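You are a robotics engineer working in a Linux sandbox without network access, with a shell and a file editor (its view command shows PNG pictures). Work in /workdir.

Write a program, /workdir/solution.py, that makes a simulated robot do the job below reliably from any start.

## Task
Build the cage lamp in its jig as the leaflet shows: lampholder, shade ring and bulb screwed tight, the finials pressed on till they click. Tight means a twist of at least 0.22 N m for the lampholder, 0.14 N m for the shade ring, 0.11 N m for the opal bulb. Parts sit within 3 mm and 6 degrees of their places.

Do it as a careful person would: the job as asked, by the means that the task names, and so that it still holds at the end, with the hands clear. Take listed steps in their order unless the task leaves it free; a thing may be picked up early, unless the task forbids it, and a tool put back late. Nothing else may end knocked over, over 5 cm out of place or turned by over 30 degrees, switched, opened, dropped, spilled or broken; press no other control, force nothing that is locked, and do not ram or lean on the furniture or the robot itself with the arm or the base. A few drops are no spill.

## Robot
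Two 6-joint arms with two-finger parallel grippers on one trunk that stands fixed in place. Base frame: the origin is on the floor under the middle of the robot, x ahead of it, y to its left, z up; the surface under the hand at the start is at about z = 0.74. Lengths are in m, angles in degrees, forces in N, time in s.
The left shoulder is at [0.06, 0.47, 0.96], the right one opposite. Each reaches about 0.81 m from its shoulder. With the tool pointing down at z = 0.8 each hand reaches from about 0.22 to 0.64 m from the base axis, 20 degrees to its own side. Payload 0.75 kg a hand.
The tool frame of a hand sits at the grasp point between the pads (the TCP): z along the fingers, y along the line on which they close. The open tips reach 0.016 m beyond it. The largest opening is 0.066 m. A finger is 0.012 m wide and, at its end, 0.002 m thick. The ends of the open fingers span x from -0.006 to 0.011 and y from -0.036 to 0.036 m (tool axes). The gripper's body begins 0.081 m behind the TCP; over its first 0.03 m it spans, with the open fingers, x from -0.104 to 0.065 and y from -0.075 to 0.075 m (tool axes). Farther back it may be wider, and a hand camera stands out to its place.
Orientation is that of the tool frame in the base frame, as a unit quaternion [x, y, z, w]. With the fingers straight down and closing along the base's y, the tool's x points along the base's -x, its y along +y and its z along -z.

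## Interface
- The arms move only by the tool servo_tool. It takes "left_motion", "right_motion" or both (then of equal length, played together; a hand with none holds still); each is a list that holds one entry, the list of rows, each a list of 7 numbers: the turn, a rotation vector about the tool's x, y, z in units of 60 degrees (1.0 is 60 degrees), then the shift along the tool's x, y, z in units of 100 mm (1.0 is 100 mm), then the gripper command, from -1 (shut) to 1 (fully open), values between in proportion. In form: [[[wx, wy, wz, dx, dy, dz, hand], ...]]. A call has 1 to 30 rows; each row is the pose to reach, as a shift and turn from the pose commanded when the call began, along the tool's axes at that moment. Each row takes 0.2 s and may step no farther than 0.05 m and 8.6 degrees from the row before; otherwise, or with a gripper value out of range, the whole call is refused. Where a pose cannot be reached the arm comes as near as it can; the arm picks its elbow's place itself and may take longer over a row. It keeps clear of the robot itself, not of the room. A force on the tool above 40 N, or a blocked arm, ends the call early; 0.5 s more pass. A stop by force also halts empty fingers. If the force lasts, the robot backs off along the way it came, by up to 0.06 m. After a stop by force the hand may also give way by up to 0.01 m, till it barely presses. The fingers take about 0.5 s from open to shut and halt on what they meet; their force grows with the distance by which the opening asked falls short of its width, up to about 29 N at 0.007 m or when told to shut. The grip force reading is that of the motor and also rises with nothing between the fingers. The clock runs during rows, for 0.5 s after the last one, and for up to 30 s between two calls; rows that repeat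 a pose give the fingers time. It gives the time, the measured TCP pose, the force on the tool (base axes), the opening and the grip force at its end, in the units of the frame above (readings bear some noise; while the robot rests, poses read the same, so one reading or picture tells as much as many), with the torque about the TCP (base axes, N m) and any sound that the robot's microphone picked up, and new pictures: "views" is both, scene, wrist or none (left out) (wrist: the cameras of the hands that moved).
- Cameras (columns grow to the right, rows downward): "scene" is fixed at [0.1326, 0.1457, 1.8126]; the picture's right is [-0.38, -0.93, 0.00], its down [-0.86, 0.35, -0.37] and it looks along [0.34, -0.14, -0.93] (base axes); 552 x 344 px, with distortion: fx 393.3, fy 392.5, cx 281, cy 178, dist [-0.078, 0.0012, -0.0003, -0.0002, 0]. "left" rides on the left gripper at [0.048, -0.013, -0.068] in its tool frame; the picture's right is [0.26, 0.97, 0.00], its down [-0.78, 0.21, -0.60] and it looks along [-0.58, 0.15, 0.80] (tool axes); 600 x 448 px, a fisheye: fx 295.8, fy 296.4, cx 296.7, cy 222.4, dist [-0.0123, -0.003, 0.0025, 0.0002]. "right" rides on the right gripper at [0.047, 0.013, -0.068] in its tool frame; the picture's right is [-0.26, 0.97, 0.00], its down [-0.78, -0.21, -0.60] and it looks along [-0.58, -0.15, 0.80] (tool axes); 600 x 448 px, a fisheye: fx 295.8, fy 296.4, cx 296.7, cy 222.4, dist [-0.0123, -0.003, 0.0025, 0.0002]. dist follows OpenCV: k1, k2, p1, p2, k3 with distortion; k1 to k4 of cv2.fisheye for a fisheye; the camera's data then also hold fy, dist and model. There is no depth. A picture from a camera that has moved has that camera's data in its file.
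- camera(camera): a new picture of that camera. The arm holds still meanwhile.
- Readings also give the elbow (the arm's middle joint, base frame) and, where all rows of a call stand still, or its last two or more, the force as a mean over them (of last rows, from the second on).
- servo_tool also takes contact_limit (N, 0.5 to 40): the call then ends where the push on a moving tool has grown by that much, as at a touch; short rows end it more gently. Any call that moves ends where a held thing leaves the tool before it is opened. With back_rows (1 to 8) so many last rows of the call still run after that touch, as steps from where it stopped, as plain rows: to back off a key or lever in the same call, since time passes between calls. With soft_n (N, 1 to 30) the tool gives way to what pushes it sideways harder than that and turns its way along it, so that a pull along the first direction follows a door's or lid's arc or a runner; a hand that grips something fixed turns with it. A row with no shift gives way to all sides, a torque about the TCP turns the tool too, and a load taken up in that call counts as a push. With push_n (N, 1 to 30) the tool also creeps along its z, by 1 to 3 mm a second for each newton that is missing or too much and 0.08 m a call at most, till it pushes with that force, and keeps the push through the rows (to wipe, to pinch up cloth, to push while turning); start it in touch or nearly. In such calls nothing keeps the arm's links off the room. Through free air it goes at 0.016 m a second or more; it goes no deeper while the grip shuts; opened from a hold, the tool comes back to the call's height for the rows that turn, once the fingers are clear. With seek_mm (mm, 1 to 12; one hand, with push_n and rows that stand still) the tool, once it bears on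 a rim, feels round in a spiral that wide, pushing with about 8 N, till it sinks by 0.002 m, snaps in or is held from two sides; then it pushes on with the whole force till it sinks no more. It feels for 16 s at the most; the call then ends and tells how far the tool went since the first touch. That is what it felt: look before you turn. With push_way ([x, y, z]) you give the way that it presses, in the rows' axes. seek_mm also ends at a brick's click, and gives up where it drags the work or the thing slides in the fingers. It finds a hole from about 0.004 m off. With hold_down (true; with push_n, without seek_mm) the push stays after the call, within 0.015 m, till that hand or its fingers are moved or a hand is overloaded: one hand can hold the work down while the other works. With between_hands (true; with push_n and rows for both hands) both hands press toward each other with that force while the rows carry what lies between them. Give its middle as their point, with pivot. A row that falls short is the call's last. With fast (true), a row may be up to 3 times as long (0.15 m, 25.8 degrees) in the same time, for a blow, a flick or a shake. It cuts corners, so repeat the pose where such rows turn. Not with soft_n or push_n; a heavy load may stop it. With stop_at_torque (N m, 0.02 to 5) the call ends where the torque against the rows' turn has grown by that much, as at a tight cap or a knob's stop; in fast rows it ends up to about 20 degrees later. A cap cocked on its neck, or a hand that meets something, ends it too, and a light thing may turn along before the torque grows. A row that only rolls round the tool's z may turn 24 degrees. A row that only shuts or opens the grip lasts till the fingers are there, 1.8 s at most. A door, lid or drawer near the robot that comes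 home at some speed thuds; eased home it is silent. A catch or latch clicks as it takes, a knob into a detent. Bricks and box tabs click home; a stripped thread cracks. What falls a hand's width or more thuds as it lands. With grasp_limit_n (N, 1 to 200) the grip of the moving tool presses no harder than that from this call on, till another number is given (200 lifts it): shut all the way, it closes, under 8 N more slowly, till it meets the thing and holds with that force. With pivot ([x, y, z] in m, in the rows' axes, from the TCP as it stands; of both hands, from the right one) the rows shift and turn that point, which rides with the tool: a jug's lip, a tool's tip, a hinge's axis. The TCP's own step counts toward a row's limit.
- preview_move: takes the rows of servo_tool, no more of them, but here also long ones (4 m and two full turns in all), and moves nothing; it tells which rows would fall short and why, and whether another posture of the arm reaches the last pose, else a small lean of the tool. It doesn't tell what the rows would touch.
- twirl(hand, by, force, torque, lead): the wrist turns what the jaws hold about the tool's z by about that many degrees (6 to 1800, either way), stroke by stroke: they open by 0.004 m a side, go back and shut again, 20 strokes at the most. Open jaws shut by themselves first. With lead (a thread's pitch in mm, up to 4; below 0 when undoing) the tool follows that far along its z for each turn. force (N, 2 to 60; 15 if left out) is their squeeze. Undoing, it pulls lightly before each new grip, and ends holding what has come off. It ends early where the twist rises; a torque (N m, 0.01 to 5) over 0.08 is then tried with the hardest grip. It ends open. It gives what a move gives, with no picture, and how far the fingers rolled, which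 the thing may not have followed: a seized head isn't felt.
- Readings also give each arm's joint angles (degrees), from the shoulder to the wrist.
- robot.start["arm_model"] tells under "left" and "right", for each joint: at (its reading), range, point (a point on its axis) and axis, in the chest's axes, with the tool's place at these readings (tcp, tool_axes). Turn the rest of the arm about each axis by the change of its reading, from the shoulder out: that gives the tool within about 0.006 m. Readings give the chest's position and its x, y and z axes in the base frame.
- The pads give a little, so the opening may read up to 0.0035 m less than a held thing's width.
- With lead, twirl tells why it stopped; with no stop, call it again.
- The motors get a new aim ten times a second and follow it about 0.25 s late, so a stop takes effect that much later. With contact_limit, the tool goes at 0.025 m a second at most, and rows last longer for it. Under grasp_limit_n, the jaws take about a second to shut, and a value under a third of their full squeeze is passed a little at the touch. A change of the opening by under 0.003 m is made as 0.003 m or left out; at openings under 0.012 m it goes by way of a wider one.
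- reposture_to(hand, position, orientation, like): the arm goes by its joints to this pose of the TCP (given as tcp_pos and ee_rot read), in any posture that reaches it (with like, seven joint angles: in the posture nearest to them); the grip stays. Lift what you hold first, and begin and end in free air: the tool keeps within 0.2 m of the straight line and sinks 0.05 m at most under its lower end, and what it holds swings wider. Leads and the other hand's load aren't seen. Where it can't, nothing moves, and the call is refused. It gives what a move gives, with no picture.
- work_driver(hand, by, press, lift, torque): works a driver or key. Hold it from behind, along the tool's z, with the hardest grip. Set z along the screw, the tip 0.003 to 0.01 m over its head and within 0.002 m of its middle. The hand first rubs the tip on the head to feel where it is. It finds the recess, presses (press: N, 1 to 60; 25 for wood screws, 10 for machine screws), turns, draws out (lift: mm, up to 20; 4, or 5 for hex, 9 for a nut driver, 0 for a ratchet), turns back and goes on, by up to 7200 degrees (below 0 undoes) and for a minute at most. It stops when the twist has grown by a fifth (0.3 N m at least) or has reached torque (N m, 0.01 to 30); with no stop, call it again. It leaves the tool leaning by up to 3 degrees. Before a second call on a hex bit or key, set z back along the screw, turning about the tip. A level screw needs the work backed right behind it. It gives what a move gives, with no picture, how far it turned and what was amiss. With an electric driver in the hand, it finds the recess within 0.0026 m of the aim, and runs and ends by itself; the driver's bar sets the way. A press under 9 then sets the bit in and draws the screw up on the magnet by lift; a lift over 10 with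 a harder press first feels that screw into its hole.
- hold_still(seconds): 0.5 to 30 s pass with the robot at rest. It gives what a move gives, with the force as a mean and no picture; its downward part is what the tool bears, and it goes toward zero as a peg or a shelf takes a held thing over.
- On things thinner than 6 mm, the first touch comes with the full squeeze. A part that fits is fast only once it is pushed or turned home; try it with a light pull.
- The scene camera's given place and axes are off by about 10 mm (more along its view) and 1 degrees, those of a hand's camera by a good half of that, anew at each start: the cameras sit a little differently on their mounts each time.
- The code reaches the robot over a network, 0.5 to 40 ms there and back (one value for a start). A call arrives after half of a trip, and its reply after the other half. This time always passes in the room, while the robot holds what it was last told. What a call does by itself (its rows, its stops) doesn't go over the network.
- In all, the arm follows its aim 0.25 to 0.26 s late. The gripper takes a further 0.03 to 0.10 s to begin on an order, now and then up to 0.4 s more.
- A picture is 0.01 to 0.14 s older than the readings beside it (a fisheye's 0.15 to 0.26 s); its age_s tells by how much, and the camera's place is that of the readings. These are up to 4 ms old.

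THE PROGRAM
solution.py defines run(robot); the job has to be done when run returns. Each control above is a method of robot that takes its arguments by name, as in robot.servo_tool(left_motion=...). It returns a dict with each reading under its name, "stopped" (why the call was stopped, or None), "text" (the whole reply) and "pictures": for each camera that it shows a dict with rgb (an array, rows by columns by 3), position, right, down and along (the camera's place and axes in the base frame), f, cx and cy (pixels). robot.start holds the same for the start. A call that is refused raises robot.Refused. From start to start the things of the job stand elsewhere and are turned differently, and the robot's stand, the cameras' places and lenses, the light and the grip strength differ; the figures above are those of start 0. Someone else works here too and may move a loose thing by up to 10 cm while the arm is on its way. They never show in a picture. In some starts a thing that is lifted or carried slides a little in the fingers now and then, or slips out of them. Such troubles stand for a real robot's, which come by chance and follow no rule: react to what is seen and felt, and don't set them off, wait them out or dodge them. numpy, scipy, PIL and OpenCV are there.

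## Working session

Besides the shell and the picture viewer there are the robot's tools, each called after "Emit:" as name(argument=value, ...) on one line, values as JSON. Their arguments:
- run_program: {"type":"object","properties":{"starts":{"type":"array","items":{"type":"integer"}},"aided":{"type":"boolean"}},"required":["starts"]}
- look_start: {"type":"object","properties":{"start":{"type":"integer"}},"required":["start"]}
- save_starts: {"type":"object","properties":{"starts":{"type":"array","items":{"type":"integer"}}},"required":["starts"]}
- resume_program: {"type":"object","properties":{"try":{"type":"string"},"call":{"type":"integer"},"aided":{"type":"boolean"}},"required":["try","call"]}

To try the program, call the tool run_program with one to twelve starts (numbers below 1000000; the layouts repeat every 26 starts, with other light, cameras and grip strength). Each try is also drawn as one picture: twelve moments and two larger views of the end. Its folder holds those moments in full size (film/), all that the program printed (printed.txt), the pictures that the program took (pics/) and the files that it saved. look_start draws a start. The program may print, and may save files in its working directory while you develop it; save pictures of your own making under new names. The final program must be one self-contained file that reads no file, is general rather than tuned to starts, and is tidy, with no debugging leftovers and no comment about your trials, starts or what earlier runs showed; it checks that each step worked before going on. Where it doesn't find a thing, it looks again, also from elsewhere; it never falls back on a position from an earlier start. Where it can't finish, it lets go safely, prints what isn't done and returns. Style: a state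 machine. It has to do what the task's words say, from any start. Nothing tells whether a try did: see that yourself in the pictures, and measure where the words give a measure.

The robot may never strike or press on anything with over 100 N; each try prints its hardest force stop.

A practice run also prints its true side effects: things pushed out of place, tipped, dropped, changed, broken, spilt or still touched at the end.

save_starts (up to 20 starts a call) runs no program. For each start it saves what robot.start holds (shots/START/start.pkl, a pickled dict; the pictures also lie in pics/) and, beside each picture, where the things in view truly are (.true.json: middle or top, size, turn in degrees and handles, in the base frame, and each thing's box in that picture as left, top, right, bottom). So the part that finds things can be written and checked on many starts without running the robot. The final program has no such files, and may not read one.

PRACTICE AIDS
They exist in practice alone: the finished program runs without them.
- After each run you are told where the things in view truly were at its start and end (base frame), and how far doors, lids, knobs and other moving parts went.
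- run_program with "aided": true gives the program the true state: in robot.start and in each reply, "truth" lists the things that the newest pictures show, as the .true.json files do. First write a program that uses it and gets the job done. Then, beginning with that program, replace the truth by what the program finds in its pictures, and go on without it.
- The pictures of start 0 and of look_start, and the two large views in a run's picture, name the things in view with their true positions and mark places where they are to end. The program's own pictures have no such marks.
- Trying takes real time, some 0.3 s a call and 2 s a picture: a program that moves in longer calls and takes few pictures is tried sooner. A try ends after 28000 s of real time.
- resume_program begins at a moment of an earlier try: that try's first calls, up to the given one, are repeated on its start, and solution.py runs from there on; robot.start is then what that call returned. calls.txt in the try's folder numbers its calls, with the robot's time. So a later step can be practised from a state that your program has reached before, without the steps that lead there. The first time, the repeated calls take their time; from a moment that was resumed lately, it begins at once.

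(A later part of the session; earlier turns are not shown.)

```bash
cd /workdir; cat src/i_carry.py
```

```text
# ------------------------------------------------------------------ carries

HOVER, LIFT = 0.012, 0.035


def level(millimetres, yaw=0.0, radius=0.0):
    return pose(polar(radius / 1000, yaw, millimetres / 1000), rot(2, yaw))


# The leaflet's steps: the part, the thing that takes it, its poses on that thing (far ones first), and the heights
# over such a pose at which it has to get past a rim.
ASSEMBLY = {
    "cord grip": ("jig", [level(12)], (21,)),
    "collar": ("cord grip", [level(30)], (68, 55)),
    "hub": ("cord grip", [level(46)], (52, 39)),
    "lampholder": ("cord grip", [level(86)], (12,)),
    "sleeve": ("lampholder", [level(-14)], (70,)),
    "shade ring": ("lampholder", [level(36)], (20,)),
    "bulb": ("lampholder", [level(30)], (26,)),
    "rib": ("hub", [level(26, rad(yaw), 40) for yaw in (30, -30, 90, -90, 150, -150)], (21.4,)),
    "hoop": ("hub", [level(195.2, rad(30))], (14,)),
    "finial": ("rib", [level(175.3, 0, 35.7)], (9.2,)),
}
KIT = Counter({name: 6 if name in ("rib", "finial") else 1 for name in ASSEMBLY})
PEGS = ("cord grip", "bulb", "rib")  # These go into their seats, the others go over them.
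HANDED = ("bulb", "rib")  # These cannot stand, so they change grips from hand to hand.
LIGHT = ("rib", "hoop", "finial")  # These swing in the fingers at a touch.
PRESSES = ((12, 0), (17, 2), (22, 4))  # Forces on a finial, each with the degrees by which it is wiggled.

# The twist given to each thread lies well over what counts as tight, and under that of the thread below it.
Thread = namedtuple("Thread", "twist turns travel")
THREADS = {"lampholder": Thread(0.65, 4.05, 0.006), "shade ring": Thread(0.35, 3.25, 0.0065), "bulb": Thread(0.28, 3, 0.011)}


class Seat:
    """A place for a part: on a base, or with none on the table or in the air."""

    def __init__(self, offset, base=None, rims=(0,)):
        self.offset, self.base, self.rims = offset, base, np.array(rims) / 1000
        self.entry = self.rims[0]

    @property
    def place(self):
        return self.base.place @ self.offset if self.base else self.offset

    @property
    def axis(self):
        return self.base.place[:3, 2] if self.base else UP


def seats_for(name, fitted):
    """The seats for a kind of part on the things fitted so far that are still empty, far ones first."""
    base_name, offsets, rims = ASSEMBLY[name]
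    bases = sorted((thing for thing in fitted if thing.name == base_name), key=lambda thing: -thing.middle[0])
    return [Seat(offset, base, rims) for base in bases for offset in offsets
            if not any(t.seat and t.seat.base is base and np.array_equal(t.seat.offset, offset) for t in fitted)]


def finished_lamp(jig):
    things = [jig]
    for name in ASSEMBLY:
        things += [Thing(name, seat.place) for seat in seats_for(name, things)]
    return things[1:]


class Carry:
    """An arm takes a thing with a copy of one style of grip and leaves it at a seat with another copy."""

    def __init__(self, cost, arm, thing, grips, style, take, seat, leave):
        self.cost, self.arm, self.thing, self.seat = cost, arm, thing, seat
        self.hold, self.width = grips.poses[style, take], grips.widths[style]
        self.turn, self.doubt = grips.turns[leave] @ inverse(grips.turns[take]), np.zeros(3)

    @property
    def goal(self):
        return self.seat.place @ self.turn

    @property
    def slant(self):
        """How far the hoop's eyes lie over and under its middle."""
        return 0.076 * norm(np.cross(self.thing.place[:3, 2], self.seat.axis)) if self.thing.name == "hoop" else 0

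    @property
    def height(self):
        """How far the thing is over its seat; of the hoop, its highest eye."""
        return (self.thing.place - self.goal)[:3, 3] @ self.seat.axis + self.slant

    @property
    def offset(self):
        """How far the thing is beside its seat."""
        return norm((self.thing.place - self.goal)[:2, 3])

    @property
    def at_seat(self):
        """Whether the thing is on its way down to a seat on the lamp."""
        return bool(self.seat.base) and self.offset < 0.02 and self.height > -0.02

    def tool(self, height):
        """The pose of the tool at which its load is a height over its seat."""
        return shifted(self.goal @ inverse(self.arm.grip), height * self.seat.axis)

    def mouth(self, rim):
        """Where the thing's lower end meets a rim."""
        return apply(self.goal, (rim + self.thing.shape.bottom) * UP)

    def landmarks(self):
        """Points of the thing and of its base that a view should show, most of them near where the two meet."""
        points = np.vstack([apply(part.place, part.shape.points) for part in (self.thing, self.seat.base)])
        order = np.argsort(norm(points - self.mouth(self.seat.entry), axis=1))
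        return points[order[np.int32(np.linspace(0, 1, 70, endpoint=False) ** 3 * len(points))]]

    def square_up(self):
        """Takes the thing as held flat between the pads, within which it can only have slid and swung."""
        off = inverse(self.thing.place @ self.hold) @ self.arm.tool
        self.arm.grip = inverse(self.hold @ pose(off[:3, 3] * [1, 0, 1], rot(1, rotvec(off[:3, :3])[1])))
        self.thing.place = self.arm.tool @ self.arm.grip

    def past(self, rim):
        return self.height < rim - 0.003

    def try_rim(self, rim, go, failures):
        """One go at lowering the thing past a rim: straight down at first, then with slanting
        stabs and, where the grip bears it, with rocking. Later goes aim aside, the way that the views leave in doubt."""
        arm, name, mouth = self.arm, self.thing.name, self.mouth(rim)
        aside = (polar(0.0003 * min(failures, 3), 2.4 * go + failures)
                 + (go > 1) * (-1) ** (go + failures) * min(1.3 + failures / 2, 2.3) * self.doubt)
        if go == 0 or name in ("hoop", "finial") or go == 2 and name == "rib":
            if rim == self.seat.entry:
                arm.settle(shifted(self.tool(rim + 0.009), aside), mouth, 0.0011, 0.004)
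            return arm.slide(shifted(self.tool(rim - 0.006), aside), 0.005)
        outward, sign = heading(mouth - shoulder(arm.side)), 1 if name in PEGS else -1
        twist = 0 if self.thing.round or name in LIGHT else rad((0, 2, -2, -2, 2)[go - 1])
        tool = shifted(turned(self.tool(rim), twist * UP, mouth), aside)
        if go < 3 or name in LIGHT:
            way = polar(1, outward + rad(40) * (-1) ** (go // 2 + failures))
            arm.stab(tool, mouth, way, sign * rad(4))
        else:
            stroke = sign * np.array([-0.0025, 0.003 + 0.02 * (mouth[2] - TABLE - 0.033)])
            arm.rock(tool, mouth, polar(1, outward + rad(130 * (go - 3) + 50 * failures)), stroke, rad(4))

    def ease_down(self, step):
        """Lowers the thing toward its seat in steps, for as long as it follows."""
        before = np.inf
        while 0.0015 < self.height < before - 0.004:
            before = self.height
            self.arm.slide(self.tool(max(before - step, -0.0025)), 0.006)

    def sink_to(self, height):
        """Pushes the thing down, and stirs it where it wedges, until it is felt at that height over its seat."""
        for force in (0, 5, 8, 12):
            if force:
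                self.arm.bear(shifted(self.tool(self.height - 0.002), polar(0.003, rad(np.arange(0, 720, 40)))), force)
            self.arm.slide(self.tool(height - 0.004), 0.008)
            if self.height < height + 0.0035:
                return True
        return False

    def withdraw(self):
        """Draws the thing up until it is clear of its seat."""
        for beyond in (0.01, 0.016, 0.028):
            clear = self.height - 2 * self.slant - self.seat.entry
            if clear < 0.005:
                self.arm.slide(shifted(self.arm.tool, (beyond - clear) * self.seat.axis), 0.008)


def strokes(arm, tools, costs):
    """For each copy of a grip, how many clockwise steps to further copies stay possible."""
    postures = arm.linkage.joints(tools)
    onward = np.isfinite(np.roll(costs, 1, 1)) & (np.abs(np.roll(postures, 1, 1) - postures).max(-1) < 1)
    possible = [np.isfinite(costs)] + [np.roll(onward, k, 1) for k in range(costs.shape[1] // 2)]
    return np.cumprod(possible, 0)[1:].sum(0)


def cheapest(plans):
    return min(filter(None, plans), key=lambda carries: carries[0].cost, default=[])


class Carrier:
    """Plans the carries that bring one of some like things to a seat. A held thing starts with the grip that it has.
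    A plan is a list of carries, of which the first bears the whole cost, and it is empty if there is no way."""

    EASY, HARD, DETOUR = 2.4, 6, 1.6

    def __init__(self, cell, things):
        self.cell, self.things, self.name, self.grips = cell, things, things[0].name, things[0].grips
        holder = cell.holder
        if holder:
            self.grips = self.grips.including(inverse(holder.grip), holder.held)
            self.takes = self.held(holder, holder.load, inverse(holder.grip))
        else:
            self.takes = {key: costs for thing in things for key, costs in self.take_costs(thing, thing.place).items()}
        self.obstacles = Obstacles(cell.spheres(things if len(things) == 1 else ()))

    def held(self, arm, thing, hold):
        """Costs that leave no choice but the grip that an arm has."""
        return {(arm, thing): np.where((self.grips.poses == hold).all((2, 3)), 0, np.inf)}

    def take_costs(self, thing, place):
        obstacles = Obstacles(self.cell.spheres([thing]))
        return {(arm, thing): self.grips.costs_at(arm, place, self.cell.lift_for(thing), obstacles) for arm in self.cell.arms}

    def leave_costs(self, seat):
        leaves = {}
        for arm in self.cell.arms:
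            costs = self.grips.costs_at(arm, seat.place, seat.entry + HOVER, self.obstacles)
            costs[(self.grips.costs >= MAKESHIFT) & bool(seat.base)] = np.inf
            if seat.base and self.name == "rib":
                costs += 2.5 * self.grips.blindness(arm)
            if seat.base and self.name in THREADS:
                steps = strokes(arm, seat.place @ self.grips.poses, costs)
                costs = np.where(steps >= 2, costs + np.clip(2 - steps / 4, 0, 2), np.inf)
            leaves[arm] = costs + 0.8 * (1 + (seat.place @ self.grips.poses)[..., 2, 2])
        return leaves

    def direct(self, takes, seat, leaves):
        plans = []
        for (arm, thing), costs in takes.items():
            totals = costs.min(1) + leaves[arm].min(1)
            style = totals.argmin()
            if np.isfinite(totals[style]):
                plans.append([Carry(totals[style], arm, thing, self.grips, style, costs[style].argmin(),
                                    seat, leaves[arm][style].argmin())])
        return cheapest(plans)

    def aside(self, takes, lying):
        """Plans that leave the thing standing or lying on free spots of the table."""
        thing, clutter = self.things[0], Obstacles(self.cell.spheres(self.things[:1]), 0)
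        poses = [pose(axes=rot(2, yaw)) @ rest for rest in rests(self.name) if (rest[2, 2] < 1) == lying
                 for yaw in (SIXTHS if lying else [0])]
        for spot in self.cell.free_spots(min(thing.shape.radius, 0.06))[:18:3]:
            seats = [Seat(spot @ rest) for rest in poses if clutter.gaps(thing.spheres(spot @ rest)).min() > 0.02]
            plans = [self.direct(takes, seat, self.leave_costs(seat)) for seat in seats]
            yield from sorted(filter(None, plans), key=lambda carries: carries[0].cost)

    def put_aside(self):
        return next(self.aside(self.takes, False), []) or next(self.aside(self.takes, True), [])

    def by_table(self, takes, seat, leaves, lying):
        """A carry to a spot on the table from which the thing can be taken in a better way."""
        for first, in self.aside(takes, lying):
            anew = self.take_costs(first.thing, first.goal)
            then = (self.direct(anew, seat, leaves) or self.name in HANDED and self.by_hand(anew, seat, leaves)
                    or lying and self.by_table(anew, seat, leaves, False))
            if then:
                first.cost += then[0].cost + self.DETOUR
                return [first]
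        return []

    def by_hand(self, takes, seat, leaves):
        """Two carries that meet in the air, where one hand takes the thing from the other."""
        grips, shape = self.grips, self.things[0].shape
        axes = Rotation.random(2500, random_state=CHANCE).as_matrix()
        middles = CHANCE.normal([self.cell.jig.middle[0] / 2 + 0.11, 0, 1.0], [0.06, 0.13, 0.06], (2500, 3))
        places = pose(middles - axes @ shape.middle, axes)
        risks = 0.15 * (1 - axes[:, 2, 2]) + 5 * self.cell.brink(middles) + np.maximum(middles[:, 2] - 0.95, 0)
        obstacles = Obstacles(self.cell.spheres(self.things))

        def postures(arm, style, turn_, at):
            tools = at @ grips.poses[style, turn_]
            return arm.linkage.joints(np.array([tools, backed(tools, STAND_OFF)]))

        @cache
        def strains(arm, style, turn_):
            return arm.strain(postures(arm, style, turn_, places)).max(0) + risks

        @cache
        def hand(style, turn_):
            hold, opening = grips.poses[style, turn_], opening_for(grips.widths[style])
            return np.vstack([placed(backed(hold, back), hand_balls(opening)) for back in (0, STAND_OFF / 2, STAND_OFF)])

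        def best_styles(costs, most):
            return [(costs[style].min(), style, costs[style].argmin()) for style in np.argsort(costs.min(1))[:most]
                    if np.isfinite(costs[style].min())]

        pairs = [(first + second + (strains(giver, style, take) + strains(giver.other, next_style, turn_)).min(),
                  first + second + self.DETOUR, giver, thing, (style, take), (next_style, turn_), leave)
                 for (giver, thing), costs in takes.items() for first, style, take in best_styles(costs, 240 // len(takes))
                 for second, next_style, leave in best_styles(leaves[giver.other], 50) for turn_ in range(0, len(grips.turns), 3)]
        for least, cost, giver, thing, one, two, leave in sorted(pairs, key=lambda pair: pair[0])[:1500]:
            if np.isinf(least) or clearance(hand(*one), hand(*two)) < 0.008:
                continue
            costs = strains(giver, *one) + strains(giver.other, *two)
            for k in np.argsort(costs)[:min(6, np.isfinite(costs).sum())]:
                giving, taking = (arm.spheres(postures(arm, *grip, places[k]), OPEN, loaded=False).reshape(-1, 4)
                                  for arm, grip in ((giver, one), (giver.other, two)))
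                if (obstacles.gaps(np.vstack([giving, taking, thing.spheres(places[k])]), headroom=3).min() > 0.03
                        and min(clearance(giving, taking[taking[:, 3] > 0.04]), clearance(taking, giving[giving[:, 3] > 0.04])) > 0.02):
                    return [Carry(cost + costs[k] / 2, giver, thing, grips, *one, Seat(places[k]), one[1]),
                            Carry(0, giver.other, thing, grips, *two, seat, leave)]
        return []

    def by_both_hands(self, takes, seat, leaves):
        """Three carries: the other hand holds the thing somewhere while the first one takes it anew."""
        plans = []
        for _ in range(5):
            costs = (CHANCE.uniform(0, 0.1, len(self.grips.costs)) + (self.grips.costs >= MAKESHIFT))[:, None] + np.zeros(len(self.grips.turns))
            there = self.by_hand(takes, seat, dict.fromkeys(leaves, costs))
            back = there and self.by_hand(self.held(there[1].arm, there[1].thing, there[1].hold), seat, leaves)
            if back:
                there[0].cost += back[0].cost
                plans.append(there[:1] + back)
        return cheapest(plans)

    def plan(self, seat):
        task = self.takes, seat, self.leave_costs(seat)
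        plan = self.direct(*task)
        if plan and plan[0].cost < self.EASY or all(np.isinf(costs.min()) for costs in self.takes.values()):
            return plan
        if self.name in HANDED:
            plan = cheapest([plan, self.by_hand(*task)])
            return plan if plan and plan[0].cost < self.HARD else cheapest([plan, self.by_both_hands(*task)]) or self.by_table(*task, True)
        return cheapest([plan, self.by_table(*task, False)]) or self.by_table(*task, True) or self.by_hand(*task)


class Pusher:
    """Plans a push with shut fingers that brings a thing nearer to the open table."""

    def __init__(self, cell, thing):
        self.cell, self.thing, self.spheres = cell, thing, thing.spheres()
        self.others, self.itself = Obstacles(cell.spheres([thing])), Obstacles(self.spheres, 0)
        self.long = thing.shape.radius > 0.04

    def after(self, point, way):
        """The thing's pose once a point of it has been pushed by way."""
        lever = (point - self.thing.middle) * [1, 1, 0]
        swerve = np.cross(lever, way) / (self.spheres[:, :2].var(0).sum() + lever @ lever)
        return shifted(turned(self.thing.place, swerve, point), way)

    def room(self, point, way):
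        return min(self.others.gaps(self.thing.spheres(raised(self.after(point, share * way), 0.004))).min()
                   for share in np.linspace(0, 1, 7))

    def stroke(self, point, way):
        """The cost, the arm and the first and last tool pose of the best way to make a push; None if there is none."""
        tips, axes = fingers(0), tool_axes(*CHANCE.uniform([-2.2, -0.5, -1.7], [2.2, 1.3, 1.7], (1500, 3)).T)
        run_ups = (CHANCE.uniform(0.008, 0.02, (1500, 1)) + (0 if self.long else self.thing.shape.radius)) * unit(way)
        starts = pose(point - run_ups - axes @ FINGERTIP, axes)
        starts[:, 2, 3] = underside(self.spheres) + 0.004 - (axes[:, 2] @ tips[:, :3].T - tips[:, 3]).min(1)
        stages = np.array([backed(starts, STAND_OFF), *(shifted(starts, share * (run_ups + way)) for share in (0, 0.5, 1))])
        options = []
        for arm in self.cell.arms:
            postures = arm.linkage.joints(stages)
            costs = np.where(np.ptp(postures, axis=0).max(-1) < 1, arm.strain(postures).max(0), np.inf)
            for number, stage in enumerate(postures):
                hands = arm.spheres(stage[costs < 8], 0)
                early_touch = self.itself.gaps(hands).min(-1) < 0.003 if number < 2 else False
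                costs[costs < 8] += np.where(early_touch, np.inf, self.others.crowding(hands) / 2)
            options += [(costs[k], arm, stages[1, k], stages[-1, k]) for k in np.flatnonzero(costs < 8)]
        return min(options, key=lambda option: option[0], default=None)

    def plan(self):
        """The arm, the first and last tool pose, and where the push should leave the thing."""
        cell, thing, spot = self.cell, self.thing, self.cell.free_spots(0.03)[0][:3, 3]
        points = CHANCE.choice(self.spheres[:, :3], 400) if self.long else [thing.middle] * 400
        snug = min(self.room(thing.middle, np.zeros(3)), 0.002) - 0.001
        pushes = [(point, way) for point, way in zip(points, polar(*CHANCE.uniform([0.02, -np.pi], [0.08, np.pi], (400, 2)).T))
                  if self.room(point, way) > snug][:60]
        options = []
        for distance, point, way in sorted(((norm(apply(self.after(*push), thing.shape.middle) - spot), *push) for push in pushes),
                                           key=lambda push: push[0]):
            stroke, place = len(options) < 12 and self.stroke(point, way), self.after(point, way)
            if stroke:
                take = min(thing.grips.costs_at(arm, place, LIFT, self.others).min() for arm in cell.arms)
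                options.append((0.2 * stroke[0] + 20 * distance + min(take, 8), *stroke[1:], place))
        if not options:
            raise Setback(f"no way was found to take the {thing.name}")
        return min(options, key=lambda option: option[0])[1:]


class Turner:
    """Turns a part on its thread, stroke by stroke, with the grip that allows the longest strokes."""

    STEP = rad(15)
    FREE, FIRM = 0.1, 0.33  # Twists: of a part that runs free, and of one on which the pads may begin to slip.
    SPRING = 2.6  # The twist that the wrist builds up in one step against a part that stands.

    def __init__(self, cell, thing, seat, turns):
        self.thing, self.seat, self.thread = thing, seat, THREADS[thing.name]
        grips, obstacles, options = thing.grips, Obstacles(cell.spheres([thing])), []
        for arm in cell.arms:
            costs = grips.costs_at(arm, seat.place, 0, obstacles)
            steps = strokes(arm, seat.place @ grips.poses, np.where(costs < 3.5, costs, np.inf))
            merits = np.minimum(steps, 10) - 0.3 * costs - 3 * grips.costs[:, None] - 8 * (1 + grips.poses[..., 2, 2])
            merits[steps < 2] = -np.inf
            best = np.unravel_index(merits.argmax(), merits.shape)
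            options.append((merits[best] + (arm.load is thing), arm, grips.poses[best], grips.widths[best[0]], steps[best]))
        _, self.arm, self.hold, self.width, self.steps = max(options, key=lambda option: option[0])
        self.turns, self.idle, self.twist, self.firm_steps = turns, [0.15], 0.0, 0.0

    @property
    def tight(self):
        return self.twist >= self.thread.twist or self.firm_steps > 1.3

    @property
    def place(self):
        return self.seat.place @ pose(max(1 - self.turns / self.thread.turns, 0) * self.thread.travel * UP)

    def tool(self, step):
        return self.place @ pose(axes=rot(2, -step * self.STEP)) @ self.hold

    def sweep(self, first, last, rows=2):
        return [self.tool(step) for step in np.linspace(first, last, int(rows * abs(last - first)) + 2)[1:]]

    def stroke(self):
        """One clockwise stroke: in one sweep while the part runs free, slowly near its thread's end, then in
        small steps while its twist is measured against the reading of free strokes. Ends open."""
        arm, wanted, step = self.arm, self.thread.twist, 0.0
        arm.move_fingers(0)
        if abs(arm.width - self.width) > 0.007:
            raise Setback(f"the fingers missed the {self.thing.name}")
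        if self.twist <= self.FREE:
            near_end = self.turns + self.steps * self.STEP / (2 * np.pi) > self.thread.turns - 0.2
            try:
                arm.bear(self.sweep(0, self.steps, 4 if near_end else 2), 3, stop_at_torque=0.08 if near_end else 0.25)
                step = self.steps
                self.idle.append(arm.torque[2])
            except Stopped:
                off = arm.tool[:3, :3] @ self.tool(0)[:3, :3].T
                step = np.clip(wrap(-heading(off[:, 0]) - 1.5) + 1.5, 0, None) / self.STEP
        while step < self.steps and not self.tight:
            more = max(wanted - self.twist, wanted / 2) / self.SPRING
            step += more
            arm.bear([self.tool(step)], 3)
            self.twist = arm.torque[2] - max(np.median(self.idle), 0.1)
            self.firm_steps += more * (self.twist > self.FIRM)
        self.turns += step * self.STEP / (2 * np.pi)
        arm.move_fingers(opening_for(self.width))
        if not self.tight:
            arm.bear(self.sweep(step, 0), 0)
```

```bash
cd /workdir; cat src/g_parts.py; sed -n 70,141p src/h_find.py; sed -n 60,100p src/e_arm.py; grep -n "calibrate(" src/*.py exp/*.py dev.py mock.py | head -20
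```

```text
# ------------------------------------------------------------------- parts

MAKESHIFT = 4  # A pinch of this cost will do to pick a part up, but not to fit it.


def round_pinches(width, *levels, yaws=(0,)):
    """Pinches across a round thing; a level is a height, a depth in the fingers and a cost."""
    return [((0, 0, height), polar(1, rad(yaw)), width, depth, cost) for height, depth, cost in levels for yaw in yaws]


def end_pinch(length, radius, depth):
    """A pinch from end to end, at a radius from the axis."""
    return [((-radius, 0, length / 2), (0.001, 0, 1), length, depth, MAKESHIFT)]


def hoop_pinches(width, angle, *depths):
    """Radial pinches of the hoop at an angle from an eye; a depth in the fingers comes with its cost."""
    return [(polar(76.3, rad(angle), 2.5), polar(sign, rad(angle)), width, depth, cost) for sign in (1, -1) for depth, cost in depths]


def rib_pinches():
    """Pinches across a rib, the better the nearer to its foot; those with the very tips are for one that lies."""
    standing = [(1, 0.5, 5, 0), (2, 0.15, 5, 0.2), (2, 0.45, 5, 0.3), (2, 0.75, 5, 0.5), (3, 0.3, 5, 0.7), (3, 0.75, 5, 1), (4, 0.6, 5, 1.3)]
    lying = [(piece, share, 14, MAKESHIFT + extra) for piece, share, extra in ((0, 0.7, 1.5), (1, 0.5, 0.5), (2, 0.2, 0), (2, 0.75, 0), (3, 0.5, 1))]
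    pinches = []
    for piece, share, depth, cost in standing + lying:
        start, end = RIB_PATH[piece:piece + 2]
        for axis, width in ((np.cross(end - start, (0, 1, 0)), 5), (np.array([0, 1, 0]), 4))[:1 if depth > 10 else 2]:
            pinches += [(start + share * (end - start), sign * axis, width, depth, cost) for sign in (1, -1)]
    return pinches


# For each kind of part: how many turns about its axis leave it looking the same, and where it is pinched.
HOLDS = {
    "cord grip": (6, round_pinches(14, (52, 3, 0), (68, 3, 0.6), yaws=(30,))
                  + round_pinches(16, (45, 11.5, MAKESHIFT), (65, 12.5, MAKESHIFT + 0.5))),
    "collar": (24, round_pinches(54, (9, 10, 0), (11, 11, 0.3))),
    "hub": (6, round_pinches(29, (34, 10, 0), (36, 11, 0.5), yaws=(0, 15, 30, 45))),
    "lampholder": (24, round_pinches(38, (38, 4, 0), (28, 6, 0.2)) + end_pinch(56, 8, 4)),
    "sleeve": (24, round_pinches(44, (32, 4, 0)) + end_pinch(49, 20, 6)),
    "shade ring": (24, round_pinches(54, (8, 12, 0), (9.5, 12, 0.5))),
    "bulb": (24, round_pinches(51, (75, 2, 0)) + round_pinches(26, (13, 8, 1.5))
             + [((0, 0, 76), (0.95, 0, slant), 51, 7, 1) for slant in (0.31, -0.31)]),
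    "rib": (1, rib_pinches()),
    "hoop": (6, hoop_pinches(21, 0, (9, 0), (12, 1), (15, 2)) + hoop_pinches(9, 30, (15, MAKESHIFT))),
    "finial": (24, round_pinches(15, (9, 12.5, 0), (10, 12.5, 0.5)) + end_pinch(16, 0, 12.5)),
}
RIB_HOMES = [pose((0.0198, 0.165 + 0.05 * k, 0.026), rot(1, rad(2.85))) for k in range(6)]
GRIP_HOME, BULB_HOME = pose((0.105, -0.195, 0.004)), pose((0.105, -0.381, 0.004))
RAISED = [box(-60, 60, -60, 60, 0, 33), box(70, 140, -420, -160, 0, 26), box(-10, 50, 135, 445, 0, 26),
          box(-165, 35, -395, -305, 0, 14)]
NOTHING = np.zeros((0, 4))

# Shares of a thing's outline that the pictures must show: to look no further, to find it, and to find it again close by.
PLAIN_TO_SEE, SURE, LIKELY = 0.62, 0.5, 0.38


def resting(name, shift):
    """The freedom of a thing that lies loose."""
    if name in ("hoop", "rib", "cord grip", "bulb"):
        return freedom(shift, 2, 5, 0.001)
    return freedom(shift, spin=7)


def seated(thing):
    """The freedom of a part on its seat."""
    if thing.name == "rib":
        return np.hstack([swings(thing, thing.place[:3, 3], thing.place[:3, :3], (1, 1.5, 2.5)), freedom(0.0005, lift=0.001)])
    return freedom(0.001, 1.5, 3, 0.002)


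def symmetry(name):
    return HOLDS[name][0] if name in HOLDS else 1


@cache
def shape_of(name):
    return SHAPES[name]()


@cache
def grips_of(name):
    return Grips(shape_of(name), *HOLDS[name])


class Thing:
    def __init__(self, name, place=None):
        self.name, self.place = name, place
        self.round = symmetry(name) > 6
        self.seat = None

    @property
    def shape(self):
        return shape_of(self.name)

    @property
    def grips(self):
        return grips_of(self.name)

    @property
    def middle(self):
        return apply(self.place, self.shape.middle)

    def sit_on(self, seat):
        """Takes the thing as fitted. A rib leans outward as far as its slot lets it."""
        self.seat, self.place = seat, seat.place @ pose(axes=rot(1, rad(1.1) * (self.name == "rib")))

    def spheres(self, place=None):
        beads = apply(self.place if place is None else place, self.shape.beads)
        return np.c_[beads, np.full(len(beads), self.shape.bead)]
        best, which = np.max(scores, 0), np.argmax(scores, 0)
        peaks = np.argwhere((best == cv2.dilate(best, np.ones((9, 9)))) & (best > 0.05))
        found = [(best[i, j], pose(np.r_[self.flat[i, j], TABLE + level], rot(2, yaws[which[i, j]]))) for i, j in peaks]
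        return sorted((spot for spot in found if allowed(spot[1][:3, 3])), key=lambda spot: -spot[0])[:most]

    def guesses(self, name, levels, most, allowed):
        """Likely poses of a kind of thing that rests at an allowed place on one of the levels.
        They come in groups that differ by turns or slides that hardly show on the chart."""
        found = []
        for rest in rests(name):
            lying, beads = rest[2, 2] < 1, apply(rest, shape_of(name).beads)
            yaws = rad(np.arange(0, 360, 15) if lying else np.arange(-21, 22, 3) if name == "leaflet" else [0])
            turns = rad(np.arange(0, 360, 20 if name == "finial" else 180) if lying else [0, 15, 30, 45] if symmetry(name) == 6 else [0])
            slides = np.outer(np.arange(-0.24, 0.25, 0.04) if name == "leaflet" else [0], (0, 1, 0))
            spots = [spot for level in levels for spot in self.spots(LOOKS[name][0], beads, level, yaws, most, allowed)]
            found += [place @ pose(slides, rot(2, turns)) @ rest for _, place in sorted(spots, key=lambda spot: -spot[0])[:most]]
        return found

    def leaning_guesses(self, name, most):
        """Likely poses of a thin dark thing that may lean any way."""
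        origin, size = np.r_[self.flat[0, 0], TABLE], np.array([self.CELL, self.CELL, 0.005])
        volume = np.dstack([self.map(WIRY, height) for height in np.arange(0, 0.3, size[2])])
        seeds = origin + size * np.column_stack(np.unravel_index(np.argsort(-volume, None)[:500], volume.shape))
        shape = shape_of(name)
        beads = CHANCE.permutation(shape.coarse[:, :3])[:50] - shape.middle

        def scores(places, blurred):
            points = places[..., None, :3, 3] + beads @ np.swapaxes(places[..., :3, :3], -1, -2) - origin
            return (map_coordinates(blurred, np.moveaxis(points / size, -1, 0), order=1).mean(-1)
                    * (1 - 10 * np.minimum(np.abs(points[..., 2].min(-1) - 0.002), 0.03)))

        axes = Rotation.random(20000, random_state=CHANCE).as_matrix()
        places = pose(CHANCE.choice(seeds, 20000), axes) @ pose(-CHANCE.choice(beads, 20000))
        for spread, count in ((1, 400), (0.5, 100), (0.2, 50)):
            blurred = gaussian_filter(maximum_filter(volume, int(2 + 3 * spread)) ** 2, 2 * spread, mode="nearest")
            places = places[np.argsort(-scores(places, blurred))[:count]]
            for _ in range(8):
                steps = CHANCE.normal(0, spread, (2, 30, 3)) * np.linspace(0, 1, 30)[:, None]
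                tries = places[:, None] @ pose(0.012 * steps[0], turn(0.3 * steps[1]))
                places = tries[np.arange(count), scores(tries, blurred).argmax(1)]
        found = []
        for place in places[np.argsort(-scores(places, blurred))]:
            if len(found) < most and all(norm(apply(place, beads) - apply(other, beads), axis=1).mean() > 0.008 for other in found):
                found.append(place)
        return [place @ pose(-shape.middle) for place in found]

    def jig_guesses(self):
        """Likely poses of the jig, from the row of rib feet beside it."""
        feet = np.vstack([np.r_[home[:2, 3], 0.04] + ring(0.003, 0, 8) for home in RIB_HOMES])
        return [place for _, place in self.spots(BLACK, feet, 0, rad(np.arange(-9, 10, 1.5)), 5, any)]


def best_views(views, point, most=5):
    seeing = [view for view in views if view.shows(view.project(point[None]))[0]]
    return sorted(seeing, key=lambda view: norm(view.eye - point))[:most]


def likeliest(found):
    return max(found, key=lambda pair: pair[0])


def try_guess(name, guess, ways, views, spheres, drift=0.0006):
    """How well a thing near a guessed pose agrees with the views, and the pose that agrees best."""
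    thing = Thing(name, guess)
    views = best_views(views, thing.middle)
    if not views:
        return 0.0, guess
    fit = Fit([Guess([thing], ways)], views, lambda _: spheres, drift)
    support, place = fit.support[thing], fit.places[thing]
    if name == "finial":  # So small an outline fits many a speck.
        support *= min(1, np.mean([likeness(view, view.project(apply(place, thing.shape.beads)), BRASS) for view in views]) / 0.45)
    return support, place
                                  elbow[..., None, :] + shares * (wrist - elbow)[..., None, :],
                                  tcp[..., None, :] + hand[:, :3] @ np.swapaxes(axes, -1, -2)], -2)
        radii = np.r_[np.full(13, 0.045), hand[:, 3]]
        return np.concatenate([apply(link.foot(), centres), np.broadcast_to(radii[:, None], centres.shape[:-1] + (1,))], -1)

    def strain(self, q):
        """How awkward postures are: infinite out of range, and higher near those that have led to trouble."""
        excess = np.stack([(q[..., 1] - rad(60)) / rad(8), (rad(60) - q[..., 2]) / rad(22), (rad(35) - q[..., 4]) / rad(20),
                           (np.abs(q[..., 5]) - rad(163)) / rad(5)])
        cost = ((np.maximum(excess, 0) ** 2).sum(0) + (q[..., 3] / rad(110)) ** 2 + (q[..., 5] / rad(150)) ** 4
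                + sum(1.5 * np.exp(-(travel(q, trouble) / 0.08) ** 2) for trouble in self.troubles))
        return np.where(((q > LOWEST) & (q < HIGHEST)).all(-1), cost, np.inf)

    def joints(self, tools):
        path = self.linkage.joints(np.array(tools))
        if not np.isfinite(path).all():
            raise Setback(f"the {self.side} arm cannot reach a pose")
        return path

    def before(self, tools, share=1.0):
        """Poses in front of grips: drawn back along the fingers, or partly upward where that would straighten the wrist."""
        straight = (self.linkage.joints(backed(tools, STAND_OFF))[..., 4] < rad(16)) & (np.abs(tools[..., 2, 1]) < 0.2)
        return np.where(straight[..., None, None], raised(backed(tools, 0.015 * share), 0.04 * share), backed(tools, STAND_OFF * share))

    def read(self, reply):
        self.q = backward(self.side, told_pose(reply, self.side))
        self.width = reply[self.side + "_width"]
        self.force, self.torque = (np.array(reply[self.side + key]) for key in ("_ft_force", "_torque"))
        if self.load:
            self.load.place = self.tool @ self.grip

    def led(self, q, steps=0.0):
        """The aims for postures that are reached by the given steps of the joints."""
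        burden = rad([0, 0.8, 0, 0, 0, 0]) * np.clip(np.sin(q[..., 1:2]) - 0.33, -0.3, None)
        return q + self.middle - burden + (self.BAND + burden) * np.clip(steps / rad(0.01), -1, 1)

    def take_aim(self):
        """Puts the commanded pose, which no reading tells, at a known place."""
        self.aim = self.led(np.clip(self.q, LOWEST, HIGHEST))
        t = forward(self.side, self.aim)
        with suppress(self.cell.robot.Refused):
src/b_views.py:198:def calibrate(views, cell, reach, raised_things=()):
src/j_cell.py:279:        calibrate(views, 0.002, 20)
src/j_cell.py:280:        calibrate(views, 0.0015, 6)
src/j_cell.py:286:        calibrate(views, 0.00125, 3, [apply(jig.place, corners.reshape(-1, 3) / 1000) for corners in RAISED])
dev.py:81:        for cell,reach in ((0.002,20),(0.0015,6),(0.00125,3)): n=calibrate(V,cell,reach)
```

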